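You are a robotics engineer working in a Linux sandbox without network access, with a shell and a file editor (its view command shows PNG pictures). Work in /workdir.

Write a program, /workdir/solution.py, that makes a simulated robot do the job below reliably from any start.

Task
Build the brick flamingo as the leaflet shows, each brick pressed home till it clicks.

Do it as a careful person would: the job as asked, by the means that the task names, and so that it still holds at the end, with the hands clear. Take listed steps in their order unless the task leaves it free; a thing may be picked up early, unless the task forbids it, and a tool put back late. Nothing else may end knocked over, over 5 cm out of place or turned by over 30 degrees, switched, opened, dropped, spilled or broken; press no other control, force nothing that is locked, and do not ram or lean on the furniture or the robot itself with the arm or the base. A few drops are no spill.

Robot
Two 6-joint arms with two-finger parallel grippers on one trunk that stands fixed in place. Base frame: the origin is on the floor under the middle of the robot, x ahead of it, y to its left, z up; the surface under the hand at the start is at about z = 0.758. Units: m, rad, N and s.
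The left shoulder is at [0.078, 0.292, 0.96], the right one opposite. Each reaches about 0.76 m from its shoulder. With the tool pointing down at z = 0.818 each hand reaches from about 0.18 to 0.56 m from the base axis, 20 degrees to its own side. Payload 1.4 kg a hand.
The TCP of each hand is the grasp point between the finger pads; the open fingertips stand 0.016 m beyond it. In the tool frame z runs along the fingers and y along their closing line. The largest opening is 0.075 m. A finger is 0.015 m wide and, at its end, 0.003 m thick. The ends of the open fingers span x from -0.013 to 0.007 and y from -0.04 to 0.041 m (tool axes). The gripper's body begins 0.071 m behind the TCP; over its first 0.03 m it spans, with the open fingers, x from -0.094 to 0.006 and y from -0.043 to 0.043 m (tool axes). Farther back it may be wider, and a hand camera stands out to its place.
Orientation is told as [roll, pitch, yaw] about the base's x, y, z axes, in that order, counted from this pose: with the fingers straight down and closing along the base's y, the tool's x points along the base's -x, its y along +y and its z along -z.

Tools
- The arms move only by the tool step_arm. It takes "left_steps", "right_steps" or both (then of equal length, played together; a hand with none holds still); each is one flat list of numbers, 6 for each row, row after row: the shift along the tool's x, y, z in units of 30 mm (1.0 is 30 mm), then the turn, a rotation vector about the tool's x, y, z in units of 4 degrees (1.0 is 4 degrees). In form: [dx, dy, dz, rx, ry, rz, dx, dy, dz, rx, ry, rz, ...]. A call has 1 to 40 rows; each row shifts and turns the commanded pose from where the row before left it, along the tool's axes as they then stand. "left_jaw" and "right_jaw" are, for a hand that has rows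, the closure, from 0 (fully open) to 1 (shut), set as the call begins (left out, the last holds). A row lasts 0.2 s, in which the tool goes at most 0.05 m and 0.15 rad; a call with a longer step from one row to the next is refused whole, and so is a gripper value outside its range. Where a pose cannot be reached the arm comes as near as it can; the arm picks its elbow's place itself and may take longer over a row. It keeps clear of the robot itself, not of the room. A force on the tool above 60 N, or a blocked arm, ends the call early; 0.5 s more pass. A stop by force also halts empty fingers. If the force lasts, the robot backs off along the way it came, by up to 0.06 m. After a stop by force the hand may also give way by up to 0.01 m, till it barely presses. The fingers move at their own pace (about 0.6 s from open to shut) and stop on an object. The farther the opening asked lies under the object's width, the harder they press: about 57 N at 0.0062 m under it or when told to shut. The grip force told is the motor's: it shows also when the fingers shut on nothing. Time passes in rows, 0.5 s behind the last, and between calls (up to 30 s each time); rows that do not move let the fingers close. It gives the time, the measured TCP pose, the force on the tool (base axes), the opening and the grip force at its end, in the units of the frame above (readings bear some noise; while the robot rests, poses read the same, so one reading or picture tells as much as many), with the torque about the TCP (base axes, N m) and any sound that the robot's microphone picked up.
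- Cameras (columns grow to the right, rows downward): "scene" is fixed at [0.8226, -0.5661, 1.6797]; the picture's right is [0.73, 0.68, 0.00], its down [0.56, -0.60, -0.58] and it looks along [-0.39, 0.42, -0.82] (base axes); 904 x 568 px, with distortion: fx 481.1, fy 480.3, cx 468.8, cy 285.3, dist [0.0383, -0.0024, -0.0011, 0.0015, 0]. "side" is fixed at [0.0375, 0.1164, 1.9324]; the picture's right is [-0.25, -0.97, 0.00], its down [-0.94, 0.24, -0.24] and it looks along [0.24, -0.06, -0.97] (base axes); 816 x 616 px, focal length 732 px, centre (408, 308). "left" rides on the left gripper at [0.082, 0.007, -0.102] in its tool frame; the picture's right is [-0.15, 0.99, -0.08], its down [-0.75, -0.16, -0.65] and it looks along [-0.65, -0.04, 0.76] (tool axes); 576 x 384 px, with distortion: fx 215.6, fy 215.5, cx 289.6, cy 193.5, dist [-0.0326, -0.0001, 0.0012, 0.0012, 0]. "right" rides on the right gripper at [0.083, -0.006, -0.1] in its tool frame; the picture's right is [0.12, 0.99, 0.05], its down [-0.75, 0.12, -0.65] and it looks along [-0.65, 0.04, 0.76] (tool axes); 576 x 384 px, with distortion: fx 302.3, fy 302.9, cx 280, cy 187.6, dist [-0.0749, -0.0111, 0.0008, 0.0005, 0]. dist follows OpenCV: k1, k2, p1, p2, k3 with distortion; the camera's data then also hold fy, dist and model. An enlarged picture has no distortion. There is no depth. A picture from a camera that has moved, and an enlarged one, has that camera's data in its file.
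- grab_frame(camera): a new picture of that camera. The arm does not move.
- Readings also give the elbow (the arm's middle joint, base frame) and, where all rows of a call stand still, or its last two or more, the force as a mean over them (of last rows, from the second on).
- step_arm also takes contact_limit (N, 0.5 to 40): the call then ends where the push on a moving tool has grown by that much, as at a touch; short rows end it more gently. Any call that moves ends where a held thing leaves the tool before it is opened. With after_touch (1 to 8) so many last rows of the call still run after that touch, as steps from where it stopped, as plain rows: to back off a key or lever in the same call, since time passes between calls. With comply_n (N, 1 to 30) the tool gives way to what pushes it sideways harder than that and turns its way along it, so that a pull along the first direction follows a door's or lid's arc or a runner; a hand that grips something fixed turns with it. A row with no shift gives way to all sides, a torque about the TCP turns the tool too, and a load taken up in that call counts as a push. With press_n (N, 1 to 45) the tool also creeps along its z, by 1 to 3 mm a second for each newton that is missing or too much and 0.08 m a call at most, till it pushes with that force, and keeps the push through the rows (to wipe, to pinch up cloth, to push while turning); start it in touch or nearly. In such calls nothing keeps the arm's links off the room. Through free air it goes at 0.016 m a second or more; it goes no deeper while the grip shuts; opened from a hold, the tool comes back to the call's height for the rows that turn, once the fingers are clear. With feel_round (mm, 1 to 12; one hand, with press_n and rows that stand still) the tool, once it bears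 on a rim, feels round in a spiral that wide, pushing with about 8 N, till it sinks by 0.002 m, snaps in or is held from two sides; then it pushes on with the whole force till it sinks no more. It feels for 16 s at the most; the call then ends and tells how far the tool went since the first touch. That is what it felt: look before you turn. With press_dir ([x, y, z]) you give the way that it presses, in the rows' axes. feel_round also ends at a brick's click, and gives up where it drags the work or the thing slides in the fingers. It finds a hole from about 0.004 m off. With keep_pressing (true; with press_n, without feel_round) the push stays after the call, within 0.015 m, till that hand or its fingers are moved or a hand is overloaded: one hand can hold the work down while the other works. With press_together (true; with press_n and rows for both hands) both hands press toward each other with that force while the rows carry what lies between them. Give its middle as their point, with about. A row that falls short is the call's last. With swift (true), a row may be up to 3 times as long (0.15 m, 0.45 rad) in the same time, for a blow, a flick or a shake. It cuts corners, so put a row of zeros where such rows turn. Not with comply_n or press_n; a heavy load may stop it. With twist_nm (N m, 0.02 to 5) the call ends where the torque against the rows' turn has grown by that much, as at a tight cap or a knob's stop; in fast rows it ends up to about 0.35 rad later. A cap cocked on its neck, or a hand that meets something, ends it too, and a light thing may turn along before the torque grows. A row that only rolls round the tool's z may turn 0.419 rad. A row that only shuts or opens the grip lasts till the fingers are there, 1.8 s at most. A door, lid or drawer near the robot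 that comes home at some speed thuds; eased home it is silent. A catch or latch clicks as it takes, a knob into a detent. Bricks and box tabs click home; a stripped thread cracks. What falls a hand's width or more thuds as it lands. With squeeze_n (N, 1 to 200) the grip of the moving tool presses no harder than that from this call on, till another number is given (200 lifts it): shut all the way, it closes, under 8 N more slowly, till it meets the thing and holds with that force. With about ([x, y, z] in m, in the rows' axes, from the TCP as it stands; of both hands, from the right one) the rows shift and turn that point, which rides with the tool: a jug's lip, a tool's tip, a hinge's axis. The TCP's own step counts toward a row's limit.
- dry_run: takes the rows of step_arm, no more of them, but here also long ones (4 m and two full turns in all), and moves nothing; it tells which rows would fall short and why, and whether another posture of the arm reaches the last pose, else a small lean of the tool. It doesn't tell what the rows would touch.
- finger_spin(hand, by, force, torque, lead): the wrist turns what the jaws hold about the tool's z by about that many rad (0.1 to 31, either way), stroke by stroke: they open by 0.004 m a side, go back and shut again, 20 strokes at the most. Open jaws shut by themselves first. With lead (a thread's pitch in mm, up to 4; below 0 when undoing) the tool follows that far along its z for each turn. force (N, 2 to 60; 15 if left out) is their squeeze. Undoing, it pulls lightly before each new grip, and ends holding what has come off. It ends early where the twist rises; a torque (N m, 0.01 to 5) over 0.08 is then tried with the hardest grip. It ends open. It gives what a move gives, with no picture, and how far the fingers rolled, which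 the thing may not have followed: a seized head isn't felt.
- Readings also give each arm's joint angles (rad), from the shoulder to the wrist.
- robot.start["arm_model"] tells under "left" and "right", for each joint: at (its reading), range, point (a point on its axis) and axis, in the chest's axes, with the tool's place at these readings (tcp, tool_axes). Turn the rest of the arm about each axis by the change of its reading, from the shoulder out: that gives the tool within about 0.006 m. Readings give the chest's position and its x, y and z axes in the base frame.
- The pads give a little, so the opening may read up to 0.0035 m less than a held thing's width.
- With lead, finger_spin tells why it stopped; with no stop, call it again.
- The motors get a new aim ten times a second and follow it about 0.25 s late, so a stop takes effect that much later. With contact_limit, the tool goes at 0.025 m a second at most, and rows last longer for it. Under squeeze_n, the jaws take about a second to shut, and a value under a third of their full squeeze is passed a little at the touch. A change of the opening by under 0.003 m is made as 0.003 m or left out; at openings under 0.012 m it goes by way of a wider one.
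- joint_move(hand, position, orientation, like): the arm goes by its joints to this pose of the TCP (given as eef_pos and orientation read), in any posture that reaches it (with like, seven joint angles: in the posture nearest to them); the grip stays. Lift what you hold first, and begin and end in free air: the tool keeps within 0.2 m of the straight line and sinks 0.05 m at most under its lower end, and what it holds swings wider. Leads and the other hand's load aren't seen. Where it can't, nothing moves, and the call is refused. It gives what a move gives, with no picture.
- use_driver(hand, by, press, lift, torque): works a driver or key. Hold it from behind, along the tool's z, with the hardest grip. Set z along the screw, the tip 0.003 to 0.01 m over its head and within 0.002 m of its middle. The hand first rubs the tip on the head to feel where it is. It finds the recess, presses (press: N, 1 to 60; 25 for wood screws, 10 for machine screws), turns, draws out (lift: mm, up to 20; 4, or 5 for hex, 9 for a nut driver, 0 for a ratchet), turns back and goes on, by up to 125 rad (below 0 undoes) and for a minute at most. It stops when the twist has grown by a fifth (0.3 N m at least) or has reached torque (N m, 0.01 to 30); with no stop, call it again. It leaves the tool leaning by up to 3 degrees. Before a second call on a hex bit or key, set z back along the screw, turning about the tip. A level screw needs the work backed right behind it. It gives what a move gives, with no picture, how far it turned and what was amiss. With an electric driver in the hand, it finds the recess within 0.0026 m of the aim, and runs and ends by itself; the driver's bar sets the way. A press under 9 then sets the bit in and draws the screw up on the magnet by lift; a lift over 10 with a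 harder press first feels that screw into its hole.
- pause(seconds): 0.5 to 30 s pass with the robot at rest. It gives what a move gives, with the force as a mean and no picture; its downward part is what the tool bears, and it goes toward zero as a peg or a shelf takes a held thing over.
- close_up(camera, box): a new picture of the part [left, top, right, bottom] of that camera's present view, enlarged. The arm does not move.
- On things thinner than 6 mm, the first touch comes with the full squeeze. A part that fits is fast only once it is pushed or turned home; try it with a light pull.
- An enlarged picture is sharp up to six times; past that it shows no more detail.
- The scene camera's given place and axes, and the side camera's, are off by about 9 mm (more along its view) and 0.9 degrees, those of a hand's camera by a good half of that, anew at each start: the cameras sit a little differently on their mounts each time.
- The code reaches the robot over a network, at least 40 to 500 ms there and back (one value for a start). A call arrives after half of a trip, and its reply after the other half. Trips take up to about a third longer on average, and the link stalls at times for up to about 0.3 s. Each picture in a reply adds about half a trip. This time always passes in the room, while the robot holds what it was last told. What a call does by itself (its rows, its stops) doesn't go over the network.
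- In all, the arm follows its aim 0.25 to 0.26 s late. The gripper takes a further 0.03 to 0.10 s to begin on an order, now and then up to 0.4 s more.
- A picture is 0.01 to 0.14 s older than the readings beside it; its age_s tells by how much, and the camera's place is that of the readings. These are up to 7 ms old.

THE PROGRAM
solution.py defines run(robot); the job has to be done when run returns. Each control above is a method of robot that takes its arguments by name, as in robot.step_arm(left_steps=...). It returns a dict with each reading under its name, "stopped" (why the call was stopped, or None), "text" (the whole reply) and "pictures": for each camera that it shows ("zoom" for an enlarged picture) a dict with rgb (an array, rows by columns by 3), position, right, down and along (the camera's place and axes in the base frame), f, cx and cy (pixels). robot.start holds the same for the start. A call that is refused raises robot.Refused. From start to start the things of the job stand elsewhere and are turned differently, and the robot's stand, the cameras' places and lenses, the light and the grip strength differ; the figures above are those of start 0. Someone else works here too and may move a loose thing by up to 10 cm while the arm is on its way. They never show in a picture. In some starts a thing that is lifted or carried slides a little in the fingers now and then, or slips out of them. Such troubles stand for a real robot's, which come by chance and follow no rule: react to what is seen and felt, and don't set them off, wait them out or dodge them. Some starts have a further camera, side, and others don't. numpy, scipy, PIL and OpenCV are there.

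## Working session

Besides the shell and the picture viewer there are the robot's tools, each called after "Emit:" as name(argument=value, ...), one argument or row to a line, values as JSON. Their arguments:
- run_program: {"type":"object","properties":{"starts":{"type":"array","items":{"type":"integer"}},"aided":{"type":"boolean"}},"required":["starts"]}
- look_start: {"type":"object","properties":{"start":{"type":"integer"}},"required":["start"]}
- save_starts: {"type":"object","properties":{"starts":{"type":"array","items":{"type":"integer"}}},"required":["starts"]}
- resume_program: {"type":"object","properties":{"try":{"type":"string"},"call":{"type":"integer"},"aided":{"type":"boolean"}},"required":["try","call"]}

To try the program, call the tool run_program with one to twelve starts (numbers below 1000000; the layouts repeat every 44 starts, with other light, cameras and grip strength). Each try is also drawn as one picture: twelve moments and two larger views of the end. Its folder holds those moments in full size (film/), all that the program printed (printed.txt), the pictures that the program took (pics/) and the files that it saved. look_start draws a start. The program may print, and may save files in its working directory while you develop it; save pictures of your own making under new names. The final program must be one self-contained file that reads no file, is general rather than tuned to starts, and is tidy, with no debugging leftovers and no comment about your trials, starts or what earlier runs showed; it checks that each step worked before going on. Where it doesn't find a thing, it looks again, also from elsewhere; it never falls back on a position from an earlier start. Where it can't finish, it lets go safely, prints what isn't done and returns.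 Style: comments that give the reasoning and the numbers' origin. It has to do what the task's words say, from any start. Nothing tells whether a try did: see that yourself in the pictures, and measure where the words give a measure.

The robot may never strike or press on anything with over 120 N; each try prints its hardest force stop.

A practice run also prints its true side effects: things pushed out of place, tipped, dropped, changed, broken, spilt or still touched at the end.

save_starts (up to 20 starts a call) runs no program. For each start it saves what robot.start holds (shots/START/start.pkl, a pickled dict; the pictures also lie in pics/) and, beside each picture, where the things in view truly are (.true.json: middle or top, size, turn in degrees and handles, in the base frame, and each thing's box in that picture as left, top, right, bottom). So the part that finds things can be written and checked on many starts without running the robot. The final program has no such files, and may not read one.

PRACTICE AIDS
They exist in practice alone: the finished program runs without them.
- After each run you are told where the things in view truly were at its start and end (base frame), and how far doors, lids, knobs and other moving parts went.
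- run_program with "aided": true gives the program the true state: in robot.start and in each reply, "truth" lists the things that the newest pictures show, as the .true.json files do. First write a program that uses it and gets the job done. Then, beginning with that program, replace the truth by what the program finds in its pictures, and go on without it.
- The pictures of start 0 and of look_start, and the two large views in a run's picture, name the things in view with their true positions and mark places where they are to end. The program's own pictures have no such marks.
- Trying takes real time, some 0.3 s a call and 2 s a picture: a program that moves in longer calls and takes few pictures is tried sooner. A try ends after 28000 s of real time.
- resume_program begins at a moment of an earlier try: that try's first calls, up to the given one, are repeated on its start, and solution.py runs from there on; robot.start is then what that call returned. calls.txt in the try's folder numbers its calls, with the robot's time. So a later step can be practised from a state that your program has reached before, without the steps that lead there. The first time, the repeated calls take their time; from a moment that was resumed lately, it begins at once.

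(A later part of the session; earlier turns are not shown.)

```bash
cd /workdir; sed -n 900,1360p /tmp/b.py
```

```text
def near_trunk(points):
    """For each point, from 0 where it keeps off the robot's trunk to 1 where it touches."""
    near, out = points[..., 0] < TRUNK[0, 1, 0] + KEEP_OFF, np.zeros(points.shape[:-1])
    beyond = np.maximum(np.abs(np.abs(points[near])[:, None] - TRUNK[:, 0]) - TRUNK[:, 1], 0)
    out[near] = np.maximum(1 - np.linalg.norm(beyond, axis=-1).min(-1) / KEEP_OFF, 0)
    return out


class FixedCamera:
    def __init__(self, robot, name):
        self.robot, self.name, self.lens = robot, name, robot.start["pictures"][name]
        self.camera = told_frame(self.lens)

    def look(self, points, margin=1.0):
        box = zoom_box(self.lens, apply(inv(self.camera), points), margin)
        return picture_from(self.robot.close_up(camera=self.name, box=box)["pictures"]["zoom"], self.camera)


class Arm:
    """Poses are true ones: the readings corrected by the joints' zero errors."""

    def __init__(self, robot, hand):
        self.robot, self.hand, self.side = robot, hand, 1 if hand == "left" else -1
        self.model, self.chest = robot.start["arm_model"][hand], np.array(robot.start["chest position"])
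        self.told = self.kin = Kinematics(self.model, self.chest)     # as the robot reckons, and as calibrated
        self.range = self.kin.limits.T + [[0.02], [-0.02]]
        self.range[0, 2] = 9 * DEG - self.kin.fore_angle      # the elbow stays short of straight
        self.offsets, self.sounds = np.zeros(6), []
        self.note(robot.start)
        self.first = self.sent = self.read     # the joint angles at the start, and the commanded ones
        self.adrift = False                    # whether a stop has moved that command
        self.lens = robot.start["pictures"][hand]
        self.mount = inv(self.pose) @ told_frame(self.lens)
        self.glare = np.mean(picture_from(self.lens).legible < 1)     # the share of its picture that is burnt out
        self.held = None                       # a Brick, with its pose in the tool's frame

    def note(self, reply):
        rotation = Rotation.from_euler("xyz", reply[self.hand + "_orientation"]).as_matrix()
        # The pose is told in finer steps than the joint angles are.
        self.read = self.told.inverse(frame(rotation, reply[self.hand + "_eef_pos"]) @ FINGERS_DOWN)
        self.gap, self.posture = reply[self.hand + "_finger_gap"], list(reply[self.hand + "_joint angles"])
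        # A joint clicks as it goes home, and pops as it springs.
        self.sounds += re.findall("click|pop", str(reply.get("heard")))
        self.clicks, self.pops = self.sounds.count("click"), self.sounds.count("pop")

    @property
    def joints(self):
        return self.read + self.offsets

    @property
    def pose(self):
        return self.kin.forward(self.joints)

    @property
    def camera(self):
        return self.pose @ self.mount

    def ease(self, T):
        """How far (rad) the joints stay from their limits, and the elbow from
        straight, at a tool pose or a stack of them; negative out of reach."""
        q = self.kin.inverse(T) - self.offsets
        room = np.minimum(q - self.kin.limits[:, 0], self.kin.limits[:, 1] - q).min(-1)
        # Near a straight elbow or a wrist bent right aside, small steps of the
        # tool need large ones of the joints.
        return np.minimum.reduce([room, (q[..., 2] + self.kin.fore_angle - 10 * DEG) / 2,
                                  65 * DEG - np.abs(q[..., 4])])

    def hull(self, *gaps):
        """Points on the underside of the hand as it goes between these openings."""
        inner, outer = min(gaps) / 2, max(gaps) / 2
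        z, far, thick = np.array(Finger.SECTIONS[::-1]).T * MM
        points = []
        for level in np.array([16, 9, 1, -9, -22, -40]) * MM:
            back, across = np.interp(level, z, far), np.linspace(inner, outer + np.interp(level, z, thick), 2 + (level > 0))
            points.append(lattice(np.linspace(back, 7 * MM, int(-back / (15 * MM)) + 2), [*-across, *across], [level]))
        wide = max(50 * MM, outer + 30 * MM)
        return np.vstack(points + [
            lattice([-0.085], [-wide, -inner, inner, wide], [-0.046]),                     # finger carriers
            lattice(np.linspace(-0.1, 0.012, 5), np.linspace(-wide, wide, 5), [-0.06]),    # rack
            lattice([-0.1, 0.012], [-0.05, 0, 0.05], [-0.09]),
            self.mount[:3, 3] - np.outer([0.03, 0.055], EX),                               # camera stalk
            apply(self.mount, lattice([-0.016, 0.016], [-0.016, 0.016], [-0.028, 0.003]))])

    def bulk(self, *gaps):
        """The same from the present opening on, and with what the hand holds."""
        load = [apply(self.held.pose, self.held.shape.sole)] if self.held else []
        return np.vstack([self.hull(self.gap, *gaps)] + load)

    def placed(self, poses, points):
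        """Where points of the hand lie at these tool poses, and with them those of the wrist, which doesn't roll along."""
        wrists = poses @ shift(*self.kin.wrist_in_tool) @ spin(EZ, self.kin.inverse(poses)[..., 5])
        return np.concatenate([apply(poses, points), apply(wrists, WRIST)], -2)

    def above(self, T, height):
        """The pose that far over T, or as far as the arm gets; beside the trunk, aslant."""
        rises = height * lattice([0, 0.3, 0.6], [0], [1])
        rise = rises[near_trunk(self.placed(T, self.bulk()) + rises[:, None]).max(1).argmin()]
        poses = np.array([shift(*share * rise) @ T for share in np.linspace(1, 0, 12)])
        return poses[np.minimum(self.ease(poses), 0.01).argmax()]

    def send(self, commands, step, gap=None, **options):
        """Go through these commanded joint angles in rows of about step metres."""
        path = [self.sent]
        for command in np.clip(commands, *self.range):
            probes = self.kin.forward(np.linspace(path[-1], command, 7))
            pace = max(max(norm(v[:3]) / step, norm(v[3:]) / min(4 * step, 0.13))
                       for v in map(to_twist, inv(probes[:-1]) @ probes[1:]))
            path.extend(np.linspace(path[-1], command, int(6 * pace) + 2)[1:])
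        aims = self.told.forward(np.array(path))
        rows = np.array([to_twist(T) / ROW_UNITS for T in inv(aims[:-1]) @ aims[1:]])
        if gap is not None:
            options[self.hand + "_jaw"] = float(np.clip(1 - gap / WIDEST, 0, 1))
            options.setdefault("squeeze_n", 200)           # lifts an earlier limit
        for first in range(0, len(rows), 40):
            options[self.hand + "_steps"] = rows[first:first + 40].ravel().tolist()
            reply = self.robot.step_arm(**options)
            self.note(reply)
            trouble = reply["stopped"] or [key for key in reply if "out of reach" in key]
            if trouble:
                self.sent, self.adrift = self.read, True
                raise Interrupted(f"the {self.hand} arm stopped: {trouble}")
        self.sent = path[-1]

    def leading(self, path):
        """Commands for a path of true joint angles: each joint leads by its friction."""
        commands, before, lead = [], self.joints, np.zeros(6)
        for q in path:
            moves = np.abs(q - before) > 0.2 * FRICTION
            lead, before = np.where(moves, np.sign(q - before) * FRICTION, lead), np.where(moves, q, before)
            commands.append(q - self.offsets + lead)
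        return commands

    def follow(self, path, step=35 * MM, **options):
        self.send(self.leading(path), step, **options)

    def glide(self, *poses, step=12 * MM, **options):
        """Take the tool along straight lines through these poses."""
        self.follow(self.kin.inverse(straight_way(self.pose, *poses)), step, **options)

    def bearing(self, T, point):
        """The extra lead of the joints for each newton of pushing down at a
        point. Shared out like this, it neither tilts nor shifts the soft hand."""
        return self.kin.torques(self.kin.inverse(T), point, -EZ) / STIFFNESS

    def push(self, rest, force, point):
        """Press down for a moment, from and back to the command rest. This has to fit in one
        call, as one that ends under a heavy load counts as blocked. A push in
        which a joint springs, often the one that has just clicked, is repeated."""
        for force in np.linspace(force, max(force, 0.7 * force + 13), 3):
            deep, clicks, pops = rest + force * self.bearing(self.pose, point), self.clicks, self.pops
            twist = to_twist(inv(self.told.forward(rest)) @ self.told.forward(deep))
            try:
                self.send([rest, deep, deep, deep, rest], max(7 * MM, norm(twist[:3]) / 14, norm(twist[3:]) / 56))
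            except Interrupted as why:       # the jolt of a brick that snaps home can set off the force stop
                self.send([self.read], 10 * MM)
            if self.pops == pops or self.clicks - clicks > self.pops - pops and self.sounds[-1] == "click":
                return

    def grip(self, gap):
        self.send([self.sent] * 2, 10 * MM, gap)

    def settle(self, T, tolerance):
        """Nudge the joints that friction left short till the tool is at T."""
        for _ in range(4):
            if norm((self.pose - T)[:3, 3]) < tolerance:
                break
            miss, lead = self.kin.inverse(T) - self.joints, self.sent - self.read
            push = np.sign(miss) * np.maximum(np.sign(miss) * lead, 0.6 * FRICTION) + miss
            self.send([self.read + np.where(np.abs(miss) > 0.12 * FRICTION, push, lead)], 10 * MM)

    def anchor(self):
        """Rows count from the commanded pose, which is unknown after a stop;
        a joint move to where the hand is sets it anew."""
        aim = self.told.forward(self.read)
        angles = Rotation.from_matrix((aim @ FINGERS_DOWN)[:3, :3]).as_euler("xyz")
        try:
            reply = self.robot.joint_move(hand=self.hand, position=aim[:3, 3].tolist(),
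                                          orientation=angles.tolist(), like=self.posture)
        except self.robot.Refused as why:
            return
        self.sent, self.adrift = self.read, False
        self.note(reply)

    def look(self, points, margin=1.1):
        """A hand-camera picture, enlarged round these points of the room."""
        box = zoom_box(self.lens, apply(inv(self.camera), points), margin)
        data = self.robot.close_up(camera=self.hand, box=box)["pictures"]["zoom"]
        return picture_from(data, self.camera, [(Jaws(self.gap), inv(self.mount))])

    def find_fingers(self):
        """Measure how the camera sits on the hand from the open fingers' outline."""
        parts = [(Jaws(self.gap), np.eye(4))]
        picture = self.look(apply(self.pose, parts[0][0].edges(None)[0]), 1.25)
        picture.screens = []
        told = inv(self.mount)
        guesses = [Outline(picture, parts, shift(z=depth) @ told).slide(shift(z=depth) @ told, 16 * MM, 4)
                   for depth in np.arange(-24, 25, 2) * MM]
        fits = (Fit(picture, parts, guess, prior=(told, belief(5 * MM, 0.5 * DEG)), blur=6)
                for _, guess in sorted(guesses, key=lambda guess: -guess[0]))
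        fit = best_fit(fits, 1.0)
        # The long edges alone, with the tips missed, would score two thirds.
        if fit.score > 0.85:
            self.mount = inv(fit.pose)
        return fit.score > 0.85


def calibrate(views):
    """Find the arms' errors from views of the base plate, which lies level and
    still: (arm, joint readings, plate in the camera frame) each. Sets them in
    the arms and gives the plate's frame."""
    arms = list(dict.fromkeys(arm for arm, _, _ in views))
    arm, read, seen = views[-1]
    first = upright(arm.told.forward(read) @ arm.mount @ seen)
    # Unknowns in units of their usual size. Of the joints' zeros the wrist's are off
    # the most; the fingers' outline has left little doubt about the camera's mount;
    # and in the starting posture the tool's place, unlike its turn, is read well.
    usual = np.r_[np.array([0.5, 0.5, 0.5, 2.5, 2.5, 2.5]) * DEG, [0.5 * MM] * 3, [0.4 * DEG] * 3, [1.5 * MM] * 3]

    def unpack(x):
        errors = {}
        for arm, error in zip(arms, x[4:].reshape(len(arms), -1) * usual):
            stand = (arm.told.forward(arm.first) - arm.told.forward(arm.first + error[:6]))[:3, 3] + error[12:]
            errors[arm] = stand, error[:6], from_twist(error[6:12]) @ arm.mount
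        return shift(*x[:3] * MM) @ first @ spin(EZ, x[3] * DEG), errors

    def misfit(x, weights):
        (plate, errors), rows = unpack(x), []
        for (arm, read, seen), weight in zip(views, weights):
            stand, offsets, mount = errors[arm]
            off = inv(plate) @ shift(*stand) @ arm.told.forward(read + offsets) @ mount @ seen
            rows.append(weight * to_twist(nearest_turn(BASE, off, np.eye(4))) / np.repeat([1.5 * MM, 0.3 * DEG], 3))
        return np.concatenate(rows + [x[4:]])

    x, weights = np.zeros(4 + len(arms) * len(usual)), np.ones(len(views))
    for _ in range(3):                  # views that disagree with the rest lose weight
        x = optimize.least_squares(misfit, x, args=[weights], max_nfev=4, x_scale=30).x
        worst = np.abs(misfit(x, np.ones(len(views)))[:6 * len(views)]).reshape(-1, 6).max(1)
        weights = 1 / np.hypot(1, worst / 2)
    plate, errors = unpack(x)
    for arm, (stand, offsets, mount) in errors.items():
        arm.kin, arm.offsets, arm.mount = Kinematics(arm.model, arm.chest + stand), offsets, mount
    return plate


# ----------------------------------------------------------------------------
# What stands on the table, and the room that a hand needs
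# ----------------------------------------------------------------------------

CELL = 1.25 * MM                # of the maps of the work area
MAP_SIZE = np.round((WORK_AREA[1] - WORK_AREA[0]) / CELL).astype(int)
CLUTTER_HEIGHT = 15 * MM        # tray rims, pencils and the like
# Room taken by the gripper's rack and motor (tool axes), from its data sheet and pictures.
GRIPPER_BODY = Convex(lattice([-0.11, 0.014], [-0.075, 0.075], [-0.3, -0.04]))


def cells_of(points):
    return np.rint((points[..., :2] - WORK_AREA[0]) / CELL).astype(np.int32)


def read_map(chart, points):
    cells = np.clip(cells_of(points), 0, MAP_SIZE - 1)
    return chart[cells[..., 1], cells[..., 0]]


def blank_map(value=0, kind=np.uint8):
    return np.full(MAP_SIZE[::-1], value, kind)


def paint(chart, corners, value, margin=0.0):
    hull = cv2.convexHull(cells_of(corners))
    cv2.fillConvexPoly(chart, hull, value)
    if margin:
        cv2.polylines(chart, [hull], True, value, int(2 * margin / CELL))
    return chart


def tidied(mask, cracks, specks):
    """The mask without the cracks, and then the specks, under so many cells wide."""
    closed = cv2.morphologyEx(mask, cv2.MORPH_CLOSE, np.ones((cracks, cracks)))
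    return cv2.morphologyEx(closed, cv2.MORPH_OPEN, np.ones((specks, specks)))


def without_dabs(mask, size):
    """Marks under this size are paint on the table, or shadows."""
    _, labels, boxes, _ = cv2.connectedComponentsWithStats(mask)
    return mask * (boxes[:, 2:4].max(1) * CELL >= size)[labels]


def tint_edges(rgb, width):
    """Wood grain and shadows change the brightness; things change the hue, too."""
    tint = 1.15 * np.log(rgb + 10) - np.log(rgb.mean(2, keepdims=True) + 10)
    return np.uint8(cv2.morphologyEx(tint, cv2.MORPH_GRADIENT, np.ones((width, width))).max(2) > 0.085)


def places_of(rows, columns, height):
    """The points of the room over a block of a map's cells."""
    y, x = np.mgrid[rows, columns] * CELL
    return np.float32(np.dstack([x, y, 0 * x]) + np.r_[WORK_AREA[0], height])


def distance_map(taken):
    return cv2.distanceTransform(np.uint8(taken == 0), cv2.DIST_L2, 5) * CELL


def clearance(relief, placed):
    """For each set of points, how high the lowest one stays over what lies under it."""
    return (placed[..., 2] - read_map(relief, placed)).min(-1)


def hidden(relief, eyes, target):
    """For each eye, whether something higher than a brick stands between it and the target."""
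    sight = np.linspace(target, eyes, 40)
    behind = np.maximum(sight[..., 2], target[2] + 35 * MM) < read_map(relief, sight)
    return (behind | (near_trunk(sight) > 0.4)).any(0)


def clear_part(arm, picture):
    """A mask of the pixels at which a hand's camera sees past the hand."""
    pixels = lattice(*[np.arange(2, n, 4) for n in picture.size[::-1]])[:, ::-1]
    ahead = apply(arm.mount, picture.rays(pixels))
    clear = picture.inside(pixels, 4)
    for solid in (Jaws(arm.gap), GRIPPER_BODY):
        clear &= ~solid.hides(ahead, arm.mount[:3, 3])
    return cv2.resize(cv2.erode(np.uint8(clear).reshape(len(range(2, picture.size[1], 4)), -1), np.ones((5, 5))),
                      tuple(picture.size))


def find_leaflet(views, table):
    """The leaflet as a staircase of boxes. It is an A3 sheet that leans back on
    a stand, and it is where the pictures are paler inside such a rim than outside."""
    half, height, slope = 0.21, 0.297, 65 * DEG

    def rim(inset):
        points = np.vstack([lattice([inset, height - inset], np.linspace(-0.18, 0.18, 8), [0]),
                            lattice(np.linspace(0.03, 0.26, 6), [inset - half, half - inset], [0])])
        return np.float32(apply(spin(EY, -slope), points))

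    def contrast(stands):
        total = 0
        for picture, clear in views:
            pale = np.log(10 + cv2.morphologyEx(picture.smooth(0.8).min(2), cv2.MORPH_CLOSE, np.ones((5, 5))))
            inner, outer = (picture.project(apply(np.float32(inv(picture.camera) @ stands), rim(inset)))
                            for inset in (12 * MM, -12 * MM))
            total += (np.clip(sample(pale, inner) - sample(pale, outer), -0.25, 0.25)
                      * sample(clear, inner) * sample(clear, outer)).sum(1)
        return total

    stands = np.array([shift(*place) for place in lattice(np.arange(0.44, 0.8, 0.01), np.arange(-0.3, 0.3, 0.012), [table])])
    rows = [stands @ spin(EZ, yaw * DEG) for yaw in range(-30, 31, 3)]
    scores = np.array([contrast(row) for row in rows])
    stand = np.vstack(rows)[scores.argmax()]
    return [apply(stand, lattice([(top - 0.02) / np.tan(slope), 0.25], [-half - 0.01, half + 0.01], [top]))
            for top in np.arange(0.02, 0.29, 0.02)]


class Brick:
    def __init__(self, shape, pose):
        self.shape, self.pose = shape, pose
        self.approached = False                # whether its sides have been seen from between the fingers


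class Bench:
    """What is known about the table."""

    def __init__(self):
        self.table = 0.758                     # the robot's data give it to a centimetre
        self.plate = None
        self.built = FLAMINGO[:1]
        self.loose = []
        self.tried = []                        # tool poses that have not got the present step done
        self.clutter, self.seen_closely = blank_map(), blank_map()
        self.eyes, self.seen_from = [], blank_map()     # the camera place behind each mapped cell
        self.top = blank_map(1)                # where there surely is table underneath
        # Till the table is surveyed, the hands stay high and near the robot.
        self.fixed = [lattice([0, 1], [-1, 1], [self.table + 0.09]), lattice([0.58, 1], [-1, 1], [self.table + 0.35])]

    def things(self, without=(), parts=None, plate=None):
        """(shape, frame) of the loose bricks and the model; other parts or another plate show what is to come."""
        plate = self.plate if plate is None else plate
        things = [(brick.shape, brick.pose) for brick in self.loose if brick not in without]
        if plate is not None:
            things += [(shape, plate @ slot) for shape, slot in (self.built if parts is None else parts)]
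        return things

    def relief(self, without=(), margin=0.0, parts=None, plate=None):
        """A map of the heights of everything known."""
        solids = self.fixed + [solid for shape, T in self.things(without, parts, plate) for solid in shape.solids(T)]
        chart = blank_map(self.table, np.float32)
        for corners in sorted(solids, key=lambda corners: corners[:, 2].max()):
            paint(chart, corners, float(corners[:, 2].max()), margin)
        return chart

    def chart(self, views):
        """Map the leaflet and the low clutter from wide pictures, each with its clear part."""
        places = places_of(*map(slice, MAP_SIZE[::-1]), self.table + 6 * MM)
        nearest = blank_map(9, np.float32)
        for picture, clear in views:
            ahead = apply(np.float32(inv(picture.camera)), places)
            pixels, distance = picture.project(ahead), np.linalg.norm(ahead, axis=2)
            better = (distance < nearest) & (sample(clear, pixels) > 0)
            edges = tint_edges(sample(picture.smooth(0.8), pixels), 5)
            nearest[better], self.clutter[better], self.seen_from[better] = distance[better], edges[better], len(self.eyes)
            self.eyes.append(picture.camera[:3, 3])
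        self.fixed = find_leaflet(views, self.table)

    def chart_round(self, brick, picture, clear):
        """Map more finely, from a close picture, what the fingers would meet beside a brick."""
        corners = cells_of(brick.pose[:3, 3] + np.outer([-1, 1], brick.shape.reach + 32 * MM))
        block = tuple(slice(*ends) for ends in np.clip(corners, 0, MAP_SIZE).T[::-1])
        ahead = apply(inv(picture.camera), places_of(*block, brick.pose[2, 3] + 10 * MM))
        pixels, cell = picture.project(ahead), CELL * picture.f / ahead[..., 2].mean()

        def hidden_by(things, margin):
            mask = np.zeros_like(clear)
            for shape, T in things:
                outline = picture.project(np.vstack(shape.solids(inv(picture.camera) @ T))).clip(-9999, 9999)
                cv2.fillConvexPoly(mask, cv2.convexHull(np.int32(outline)), 1)
            return cv2.dilate(sample(mask, pixels), np.ones((2 * round(margin / CELL) + 1,) * 2))

        own, others = hidden_by([(brick.shape, brick.pose)], 2.5 * MM), hidden_by(self.things([brick]), 8 * MM)
        seen = sample(clear, pixels) & ~others & ~own
        found = without_dabs(tidied(tint_edges(sample(picture.smooth(cell / 2), pixels), 3) & seen, 7, 3), 28 * MM)
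        seen |= paint(blank_map(), apply(brick.pose, brick.shape.corners), 1, 2.5 * MM)[block]
        self.clutter[block] = np.where(seen, found, self.clutter[block])
        self.seen_closely[block] |= seen

    def take_stock(self):
        """Bricks and plate will move, so they come off the clutter map. The
        table is convex, so it lies under everything between them."""
        things, covered = self.things(), blank_map()
        for shape, T in things:
            eye, corners = self.eyes[read_map(self.seen_from, T[:3, 3])], np.vstack(shape.solids(T))
            shadow = eye + (corners - eye) * (self.table + 6 * MM - eye[2]) / (corners[:, 2:] - eye[2])
            paint(covered, shadow, 1, 9 * MM)
        self.clutter = np.where(self.seen_closely, self.clutter, without_dabs(tidied(self.clutter & ~covered, 5, 7), 18 * MM))
        self.top = paint(blank_map(), np.vstack([apply(T, shape.sole) for shape, T in things]), 1)

    def free_room(self, relief):
        """A map of the distance to the nearest thing or the table's known end."""
        return distance_map((relief > self.table + MM) | (self.clutter > 0)
                            | (distance_map(self.top) > 10 * MM))


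# ----------------------------------------------------------------------------
# Choosing grips, places to put a brick down, paths and viewpoints
# ----------------------------------------------------------------------------

PAD = np.array([-2, 0, 8]) * MM       # middle of the part of a pad that lies on a brick
FINGER_ROOM = 7 * MM                  # the open fingers stand this far off a brick's sides
RAKE_GAP = 40 * MM                    # from this opening on, the gripper's racks are drawn in
STUD_GAP = 13 * MM                    # at this one the fingertips stand on two neighbouring studs
LIFT = 32 * MM                        # clears a neighbouring brick and its studs
HOVER = 8 * MM                        # a brick this far over its place is just clear of the studs
EASY_REACH = 0.44                     # from an arm's axis; beyond it the hand begins to lean
# Choices are weighed in one measure, in which an extra putting down and picking up costs:
REGRIP = 2.5


class Grips:
```

```bash
cd /workdir; sed -n 1360,1760p /tmp/b.py
```

```text
class Grips:
    """Ways to hold one kind of brick, as tool frames in the brick's frame."""

    def __init__(self, shape, frames, width=None):
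        self.shape, self.frames = shape, np.asarray(frames)
        across = np.abs(self.frames[:, :2, 1])
        square = np.linalg.norm(across, axis=1) if shape.form == "round" else across.max(1)
        self.skew = np.arccos(np.minimum(square, 1)).round(3)          # between the pads and the sides
        # A pad is about 30 mm long at a brick's top.
        self.width = (2 * shape.half[across.argmax(1)] + 30 * MM * np.tan(self.skew)).round(3)
        if width:                                                      # the fingers don't take it by its sides
            self.width[:], self.skew[:] = width, 0
        self.lean = np.arccos(np.clip(-self.frames[:, 2, 2], -1, 1))
        self.pad = apply(self.frames, [PAD])[:, 0]

    def askew(self, twist, cant):
        """The same grips, turned about the upright and tipped toward one finger."""
        return Grips(self.shape, [shift(*pad) @ spin(EZ, twist) @ spin(np.cross(T[:3, 1], EZ), cant) @ shift(*-pad) @ T
                                  for T, pad in zip(self.frames, self.pad)])


def tip_height(T):
    """The height of the fingers' lowest corner at a tool pose."""
    return apply(T, np.array(Finger.OUTLINE[2:5]) * MM)[:, 2].min()


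def leaning_hand(lean, tip):
    """The tool leaning toward its camera, with its pads over the origin and its tips at this height."""
    T = spin(EY, -lean) @ FINGERS_DOWN @ shift(*-PAD)
    return shift(z=tip - tip_height(T)) @ T


def all_grips(shape):
    """The hand leans to reach far out or high up, or to keep clear of something."""
    headings = {"round": range(0, 360, 15), "slope": (0, 180), "box": (0, 90, 180, 270)}[shape.form]
    # Any lower, a fingertip would jam between the green plate and the next studs.
    tips = {GREEN_PLATE: (3,), PINK_PLATE: (1.5,)}.get(shape, (5, 8.5, 12))
    hands = [leaning_hand(lean * DEG, tip * MM) for lean in (-38, -30, -20, -10, 0, 10, 20, 30, 38, 45, 51)
             for tip in tips]
    middle = shift(x=-3 * MM * (shape.form == "slope"))
    frames = []
    for heading in headings:
        length, width = shape.half[::-1] if heading % 180 else shape.half
        if 2 * width < WIDEST - 8 * MM:
            frames += [middle @ spin(EZ, heading * DEG) @ shift(x=along * MM) @ hand for hand in hands
                       for along in (-32, -16, -8, 0, 8, 16, 32) if not along or abs(along * MM) < length - 14 * MM]
    return Grips(shape, frames)


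GRIPS = {shape: all_grips(shape) for shape in SHAPES[1:]}
# Where the hand can't get square to a brick, it comes askew and rights the brick as it shuts.
SKEWS = np.array([(0, 0), (0, -15), (0, 15), (-14, 0), (14, 0), (-28, 0), (28, 0)]) * DEG
SKEWED = {shape: [grips.askew(*skew) for skew in SKEWS[:1 if shape.form == "round" else None]]
          for shape, grips in GRIPS.items()}


def like_turns(shape):
    """The turns of a brick that make no difference to gripping it."""
    return spin(EZ, np.arange(0, 360, 15) * DEG) if shape.form == "round" else shape.turns


def at_best_turn(shape, costs):
    """For each of a brick's grips, the least cost among those that differ from it by such a turn."""
    count = len(like_turns(shape))
    return np.tile(np.reshape(costs, (len(costs), count, -1)).min(1), count)


def strain(arm, poses, least):
    """A cost that grows toward the end of the arm's reach, for working at these
    poses and lifting off them."""
    ease = np.minimum(arm.ease(poses), arm.ease(shift(z=LIFT) @ poses) + least / 2)
    near = least / np.maximum(ease, least / 2)
    return np.where(near < 1.8, 0.03 / least * near + 0.15 * near ** 4, np.inf)


def sweep(width):
    """The openings that the fingers go through to take something, with room for the arm's error."""
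    return width - 2 * MM, width + 2 * FINGER_ROOM + 3 * MM


def cluttered(bench, points):
    """A cost for points of the hand that dip into clutter; a limited one, as that may be mere paint."""
    depth = (bench.table + CLUTTER_HEIGHT - points[..., 2]) * read_map(bench.clutter, points)
    return np.clip(depth.max(-1) / (1.5 * MM), 0, 7)


def crowding(arm, grips, poses, cost, relief, bench=None):
    """The cost, raised steeply where the hand comes near something; with a bench, for its clutter too."""
    # Beside a thin plate the fingertips have to go down between the studs.
    margin = 4.5 * MM if grips.shape.height == BRICK_HEIGHT else -2.5 * MM
    for width in np.unique(grips.width):
        chosen = np.isfinite(cost) & (grips.width == width)
        placed = arm.placed(poses[chosen], arm.hull(*sweep(width)))
        lack = np.maximum(margin + read_map(relief, placed) - placed[..., 2], 9 * MM * near_trunk(placed)).max(-1)
        cost[chosen] += np.where(lack < 8 * MM, (lack / (1.7 * MM)) ** 2, np.inf)
        if bench:            # fingers that come askew can't feel a rim in time, and would turn the tray by it
            cost[chosen] += cluttered(bench, placed) * (1 + grips.skew[chosen] / (12 * DEG))
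    return cost


def doubt(arm, shape, poses, bench):
    """A cost for a hand whose camera is dazzled, above all by a white brick; and for tool poses like
    those tried in vain: with the camera on the same side, or the fingers at the same places."""
    return arm.glare * (20 if shape.colour == "white" else 4) + sum(
        3 * bell((poses - tried)[..., :3, 3], 30 * MM)
        * (bell((poses - tried)[..., :3, 0], 0.4) + bell(np.cross(poses[..., :3, 1], tried[:3, 1]), 0.4))
        for tried in bench.tried)


def taking_cost(arm, grips, T, relief, bench):
    """For each grip, the cost of picking a brick up at T, or of putting it down there."""
    poses = shift(z=max(bench.table - T[2, 3], 0)) @ T @ grips.frames
    cost = strain(arm, poses, 0.02) + (grips.lean / (35 * DEG)) ** 2 + doubt(arm, grips.shape, poses, bench)
    cost += np.linalg.norm(grips.pad[:, :2], axis=1) / (60 * MM) + grips.pad[:, 2] / (25 * MM)
    return crowding(arm, grips, poses, cost, relief, bench)


def approach_height(T):
    """A hand that leans toward its camera has to be higher for that to look down on the brick."""
    return 50 * MM + 60 * MM * np.maximum(-T[..., 2, 0], 0)


def picking_cost(arms, brick, relief, bench):
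    """The cost of picking a brick up with each skew, arm and grip; it is higher
    where the camera can't see the brick."""
    costs = []
    for grips, arm in itertools.product(SKEWED[brick.shape], arms):
        poses = brick.pose @ grips.frames
        eyes = (poses @ arm.mount)[:, :3, 3] + np.outer(approach_height(poses), EZ)
        costs.append(taking_cost(arm, grips, brick.pose, relief, bench) + 5.5 * np.sqrt(grips.skew / (14 * DEG))
                     + 5 * hidden(relief, eyes, brick.pose[:3, 3]))
    return np.reshape(costs, (-1, len(arms), len(costs[0])))


def seat_of(step):
    """The middle of the studs that carry this step's brick, on the plate."""
    shape, slot = FLAMINGO[step]
    studs = np.vstack([apply(T, np.insert(part.studs.centres, 2, part.height, 1)) for part, T in FLAMINGO[:step]])
    return studs[(np.abs(apply(inv(slot), studs)) < np.r_[shape.half, MM]).all(1)].mean(0)


def fitting_cost(arm, grips, step, bench, relief):
    """For each of the brick's like turns and each grip, the cost of pressing it
    on: best with an upright hand right over the studs."""
    shape, slot = FLAMINGO[step]
    slots = slot @ shape.turns
    poses = (bench.plate @ slots)[:, None] @ grips.frames
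    off = np.linalg.norm((apply(slots, grips.pad) - seat_of(step))[..., :2], axis=-1)
    cost = 4 * strain(arm, poses, 0.08) + (grips.lean / (16 * DEG)) ** 2 + (off / (8 * MM)) ** 2
    cost += doubt(arm, shape, poses, bench)
    cost[:, (grips.lean > 35 * DEG) | (grips.skew > 5 * DEG)] = np.inf
    # Past the brick, the camera has to see the model close under it.
    corners = np.vstack([apply(T, part.corners) for part, T in FLAMINGO[:step]])
    for way, index in np.argwhere(np.isfinite(cost)):
        below = apply(inv(slots[way]), corners)
        seen = ~shape.body.hides(below - HOVER * EZ, (grips.frames[index] @ arm.mount)[:3, 3])
        cost[way, index] += (min(below[seen, 2].max(initial=-60 * MM), 0) / (25 * MM)) ** 2
    return crowding(arm, grips, poses, cost, relief)


def free_spots(bench, shape, room, most=28):
    """Frames at which a brick could be put down, spread over the table, and a
    cost for each that grows as things stand nearer."""
    places = lattice(np.arange(0.15, 0.62, 0.012), np.arange(-0.6, 0.6, 0.012), [bench.table])
    # Near the middle both arms reach, so those places come first.
    worth = np.minimum(read_map(room, places), shape.reach + 30 * MM) - 0.06 * np.abs(places[:, 1])
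    worth -= 0.03 * places[:, 0]
    chosen = []
    for place in places[np.argsort(-worth)]:
        if len(chosen) < most and read_map(room, place) > shape.half.min() + 10 * MM \
                and all(norm(place - other) > 0.035 + 0.15 * abs(place[1]) for other in chosen):
            chosen.append(place)
    yaws = [0] if shape.form == "round" else np.arange(0, 360 / shape.symmetry, 30) * DEG
    spots = np.array([shift(*place) @ spin(EZ, yaw) for place in chosen for yaw in yaws]).reshape(-1, 4, 4)
    gap = read_map(room, apply(spots, shape.sole)).min(-1)
    return spots[gap > 10 * MM], 15 * MM / gap[gap > 10 * MM]


class Route:
    """The cheapest ways to get a brick onto the model. Where no single grip of
    one arm suits both ends, the brick is put down and taken anew on the way."""

    def __init__(self, bench, arms, brick):
        self.bench, self.arms, self.brick = bench, arms, brick
        self.renew()

    def renew(self):
        self.relief, self.spots = self.bench.relief(without=[self.brick]), None

    def plan_stops(self):
        """For each free spot, the cost of going on from there with one or two grips."""
        bench, grips = self.bench, GRIPS[self.brick.shape]
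        self.spots, tight = free_spots(bench, grips.shape, bench.free_room(self.relief))
        handling = np.stack([self.handling(arm, grips, self.relief) for arm in self.arms], 1)
        finish = np.array([self.fitting(arm, grips).min(0) for arm in self.arms])
        for _ in range(2):
            self.onward = REGRIP + tight + (handling + finish).min((1, 2))
            stopping = (handling + self.onward[:, None, None]).min(0, initial=np.inf)
            finish = np.minimum(finish, at_best_turn(grips.shape, stopping))

    def handling(self, arm, grips, relief):
        costs = [taking_cost(arm, grips, spot, relief, self.bench) for spot in self.spots]
        return np.reshape(costs, (-1, len(grips.frames)))

    def fitting(self, arm, grips):
        shallow = np.maximum(grips.pad[:, 2] - BRICK_HEIGHT - 2 * MM, 0)      # held by its very top
        return fitting_cost(arm, grips, len(self.bench.built), self.bench, self.relief) + (shallow / (0.7 * MM)) ** 2

    def stopping(self, arm, grips):
        """For each spot and grip, the cost of putting the brick down there and going on."""
        if self.spots is None:
            self.plan_stops()
        return self.handling(arm, grips, self.relief) + self.onward[:, None]

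    def plan(self):
        """Choose the arm and the grip to pick the brick up with; gives the whole way's cost."""
        grips, taking = GRIPS[self.brick.shape], picking_cost(self.arms, self.brick, self.relief, self.bench)
        finish = np.array([self.fitting(arm, grips).min(0) for arm in self.arms])
        if (taking + finish).min() >= taking.min() + finish.min() + REGRIP + 1.5:
            stopping = [self.stopping(arm, grips).min(0, initial=np.inf) for arm in self.arms]
            finish = np.minimum(finish, at_best_turn(grips.shape, stopping))
        skew, which, index = cheapest(taking + finish)
        self.arm, self.square, self.grip = self.arms[which], grips.frames[index], SKEWED[grips.shape][skew].frames[index]
        return (taking + finish).min()


class Clearing(Route):
    """The ways to move a brick to where it can still be reached later, when the
    table will look like the future relief."""

    def __init__(self, bench, arms, brick, future):
        super().__init__(bench, arms, brick)
        self.future = future

    def fitting(self, arm, grips):
        return np.full((1, len(grips.frames)), np.inf)

    def plan_stops(self):
        grips, relief = GRIPS[self.brick.shape], np.maximum(self.relief, self.future)
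        self.spots, tight = free_spots(self.bench, grips.shape, self.bench.free_room(relief))
        self.onward = 2 * tight + np.hstack([self.handling(arm, grips, relief) for arm in self.arms]).min(1)


def walled_in(bench, arms):
    """Clearings for the bricks that will be hard to get at once the model has grown."""
    for brick in list(bench.loose):
        last_use = max(step for step, (shape, _) in enumerate(FLAMINGO) if shape is brick.shape)
        if norm((brick.pose - bench.plate)[:3, 3]) < 0.25 and last_use > len(bench.built):
            now, later = (bench.relief([brick], parts=parts) for parts in (bench.built, FLAMINGO[:last_use]))
            if picking_cost(arms, brick, later, bench).min() > picking_cost(arms, brick, now, bench).min() + REGRIP + 2:
                yield Clearing(bench, arms, brick, later)


def best_slide(bench, arms, urgency):
    """The shift that brings the plate within easy reach, if one is worth the
    trouble, and clearings for the bricks that lie in its way."""
    moves = lattice(np.arange(-16, 3) * 0.01, np.arange(-15, 16) * 0.01, [0])
    length, way = np.linalg.norm(moves, axis=1), np.linspace(0, moves, 9)[1:]
    far = np.min([np.linalg.norm((bench.plate[:3, 3] + moves - arm.kin.base)[:, :2], axis=1) for arm in arms], axis=0)
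    cost = urgency * (np.maximum(far - EASY_REACH, 0) / 0.026) ** 3 + 3 * REGRIP * (length > 0) + 20 * length
    swept = way[:, :, None] + apply(bench.plate, BASE.sole)
    standing = distance_map((bench.clutter > 0) | (bench.relief(bench.loose, parts=[]) > bench.table + MM))
    cost += 600 * length * (read_map(standing, swept) < 4 * MM).any(2).mean(0)
    cost += (read_map(distance_map(bench.top), swept[-1]).max(1) / (8 * MM)) ** 2
    blocking = {}
    for brick in bench.loose:
        beyond = np.abs(apply(inv(bench.plate), apply(brick.pose, brick.shape.corners) - way[:, :, None]))[..., :2] - BASE.half
        gap = beyond.max(3).min(2)
        blocking[brick] = (length > 0) & ((gap.min(0) < 4 * MM) | (gap[-1] < 14 * MM))
    best = (cost + 1.5 * REGRIP * sum(blocking.values())).argmin()
    future = bench.relief(bench.loose, parts=FLAMINGO, plate=shift(*moves[best]) @ bench.plate, margin=10 * MM)
    return moves[best], [Clearing(bench, arms, brick, future) for brick in blocking if blocking[brick][best]]


def rakes(shape):
    """Ways to hook one fingertip between a brick's studs. Tipped toward that
    finger, the hand can lean more, and so reach farther, than for a grip."""
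    hook = shift(*shape.studs.centres.mean(0), shape.height + MM)
    frames = [hook @ spin(EZ, heading * DEG) @ spin(EX, side * cant * DEG) @ FINGERS_DOWN
              @ shift(0, side * (RAKE_GAP / 2 + 3 * MM), -16 * MM)
              for heading in range(0, 360, 10) for side in (1, -1) for cant in (20, 35, 50, 58, 64, 69)]
    return Grips(shape, frames, RAKE_GAP - 2 * FINGER_ROOM)


def best_rake(bench, arms, brick):
    """The arm, the hook and the shift with which to draw a brick to where it is
    easier to grip; None if that isn't worth the trouble."""
    relief = bench.relief([brick])

    def trouble(T):
        misses = sum(norm((tried - T)[:3, 3]) < 45 * MM for tried in bench.tried)
        return picking_cost(arms, Brick(brick.shape, T), relief, bench).min() + 3 * misses

    best, hooks = (trouble(brick.pose) - 3 * REGRIP, None), rakes(brick.shape)
    costs = np.array([taking_cost(arm, hooks, brick.pose, relief, bench) for arm in arms])
    which, index = cheapest(costs)
    arm, hook, room = arms[which], hooks.frames[index], bench.free_room(relief)
    for heading in spin(EZ, np.arange(0, 360, 15) * DEG):
        way = np.array([shift(*length * heading[:3, 0]) @ brick.pose for length in np.arange(1, 14) * 0.01])
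        along = Grips(brick.shape, inv(brick.pose) @ way @ hook, hooks.width[0])
        cost = np.maximum.accumulate(np.maximum(taking_cost(arm, along, brick.pose, relief, bench), costs.min()))
        # The brick may graze things, but not shove one along by more than 3 cm.
        soles = apply(way, lattice(*[np.linspace(-half, half, 5) for half in brick.shape.half - 7 * MM], [0]))
        cost += 3 * np.cumsum(read_map(room, soles).min(1) == 0)
        cost[3:][np.cumsum(read_map(bench.clutter, soles).any(1))[:-3] > 0] = np.inf
        # Drawn by its top, a brick tips over unless its sole reaches well ahead of the studs.
        ahead = brick.shape.studs.centres.mean(0) + 14 * MM * (inv(brick.pose) @ heading)[:2, 0]
        cost += 30 * (np.abs(ahead) > brick.shape.half).any()
        for T, so_far in zip(way[2::3], cost[2::3]):
            if so_far < best[0]:
                best = min(best, (so_far + trouble(T), (arm, hook, (T - brick.pose)[:3, 3])), key=lambda option: option[0])
    return best[1]


def plate_grips():
    """The plate is too wide for the jaws, so the fingertips pinch three rows of its studs."""
    frames = [shift(*stud) @ spin(EZ, heading * DEG) @ leaning_hand(lean * DEG, PLATE_HEIGHT)
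              for heading in (0, 90, 180, 270) for lean in (0, 12, 24, 35, 44) for stud in BASE.studs.centres
              if (np.abs(stud) < BASE.half - PITCH)[0 if heading % 180 else 1]]
    return Grips(BASE, frames, 2 * (PITCH + STUD_RADIUS))


def stud_touches(shape, along):
    """Ways to hold the fingertips 3 mm over the pair of studs that far along a brick."""
    frames = [shift(along) @ spin(EZ, heading * DEG) @ shift(aside * MM) @ leaning_hand(lean * DEG, shape.studs.top + 3 * MM)
              for heading in range(0, 360, 180 if len(shape.studs.centres) == 2 else 90)
              for lean in range(-30, 31, 10) for aside in (0, 3, 6)]
    return Grips(shape, frames, STUD_GAP)


def best_path(bench, arm, goal, gap):
    """Joint angles to go through for the tool to get to goal. Paths stay low
    and over the table, so that a brick that slips out neither tumbles nor is lost."""
    points, tight, wide = arm.bulk(gap), bench.relief(), bench.relief(margin=18 * MM)
    ends, limits = (arm.pose, goal), arm.kin.limits.T + arm.offsets + [[0.04], [-0.04]]
    limits[0, 2] = 20 * DEG - arm.kin.fore_angle

    def bypass(T, height, inward):
        move = -inward * unit((T[:3, 3] - arm.kin.base) * [1, 1, 0]) + max(height - T[2, 3], 0) * EZ
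        q = arm.kin.inverse(shift(*move) @ T)
        return np.clip(q, *limits) if move.any() else q

    best = np.inf, None
    for detour in sorted(lattice([0, 0.03, 0.07, 0.12, 0.17, 0.22], *[[0, 0.06, 0.14]] * 2), key=sum):
        if 6 * detour.sum() > best[0]:
            break
        height = min(T[2, 3] for T in ends) + detour[0]
        path = [arm.joints, *(bypass(T, height, inward) for T, inward in zip(ends, detour[1:])), arm.kin.inverse(goal)]
        poses = arm.kin.forward(np.vstack([np.linspace(a, b, int(np.abs(b - a) @ [20, 20, 20, 10, 10, 5]) + 2)[1:]
                                           for a, b in zip(path, path[1:])]))
        placed = arm.placed(poses, points)
        cost = 6 * detour.sum() + 30 * np.sum(clearance(tight, placed) < 3 * MM)
        cost += np.sum(np.clip(1 - clearance(wide, placed) / (18 * MM), 0, 1))
        cost += 30 * np.sum(near_trunk(placed).max(1) ** 2)
        if arm.held:
            cost += 0.1 * np.sum(read_map(bench.top, poses[:, :3, 3]) == 0)
        best = min(best, (cost, path), key=lambda option: option[0])
    return [b for a, b in zip(best[1], best[1][1:]) if np.abs(b - a).max() > 1e-6]


# Camera frames (in the tool's axes) round a target: bearing, elevation, distance, twist.
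VIEW_PLAN = lattice(np.arange(-60, 61, 30) * DEG, np.array([38, 50, 62, 75, 88, 100]) * DEG,
                    [0.21, 0.27, 0.34, 0.42, 0.5, 0.6], np.array([-60, 0, 60]) * DEG)
VIEWS = np.array([spin(EZ, bearing) @ spin(EY, elevation - np.pi / 2) @ shift(z=distance) @ spin(EZ, twist)
                  @ spin(EY, CLEAR_VIEW) @ FINGERS_DOWN for bearing, elevation, distance, twist in VIEW_PLAN])


def viewpoints(bench, arm, target, distance):
    """Tool poses from which the hand's camera sees the target, best first: from
    about that distance, steeply, and without a long way to go."""
    outward = target - arm.kin.base
    poses = shift(*target) @ spin(EZ, np.arctan2(outward[1], outward[0])) @ VIEWS @ shift(*-arm.mount[:3, 3])
    _, elevation, far, twist = VIEW_PLAN.T
    cost = (np.log(far / distance) / 0.35) ** 2 + ((elevation - 70 * DEG) / (22 * DEG)) ** 2 + np.abs(twist) / 2
    cost += np.abs(arm.kin.inverse(poses) - arm.joints).sum(1) / 4
    placed = arm.placed(poses, arm.bulk(WIDEST))
    usable = (arm.ease(poses) > 0.06) & (clearance(bench.relief(margin=20 * MM), placed) > 25 * MM)
    usable &= ~near_trunk(placed).any(1)
    cost += 5 * hidden(bench.relief(), (poses @ arm.mount)[:, :3, 3], target)
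    # Taller things, which aren't mapped, stand toward the table's ends.
    _, y, z = np.moveaxis(placed, -1, 0)
    cost += (np.minimum(np.abs(y) - 0.45, bench.table + 0.26 - z).max(1).clip(0) / (25 * MM)) ** 2
    return poses[usable][np.argsort(cost[usable])]


def unlike(arm, poses, count):
    """The first of the poses, and then those whose postures differ the most."""
    postures, chosen = arm.kin.inverse(poses), [0]
    while len(chosen) < min(count, len(poses)):
        chosen.append(np.linalg.norm(postures[:, None] - postures[chosen], axis=2).min(1).argmax())
    return poses[chosen[:len(poses)]]


# ----------------------------------------------------------------------------
# Moving about and looking for things
# ----------------------------------------------------------------------------

class GiveUp(Exception):
    """The job cannot be finished."""
```

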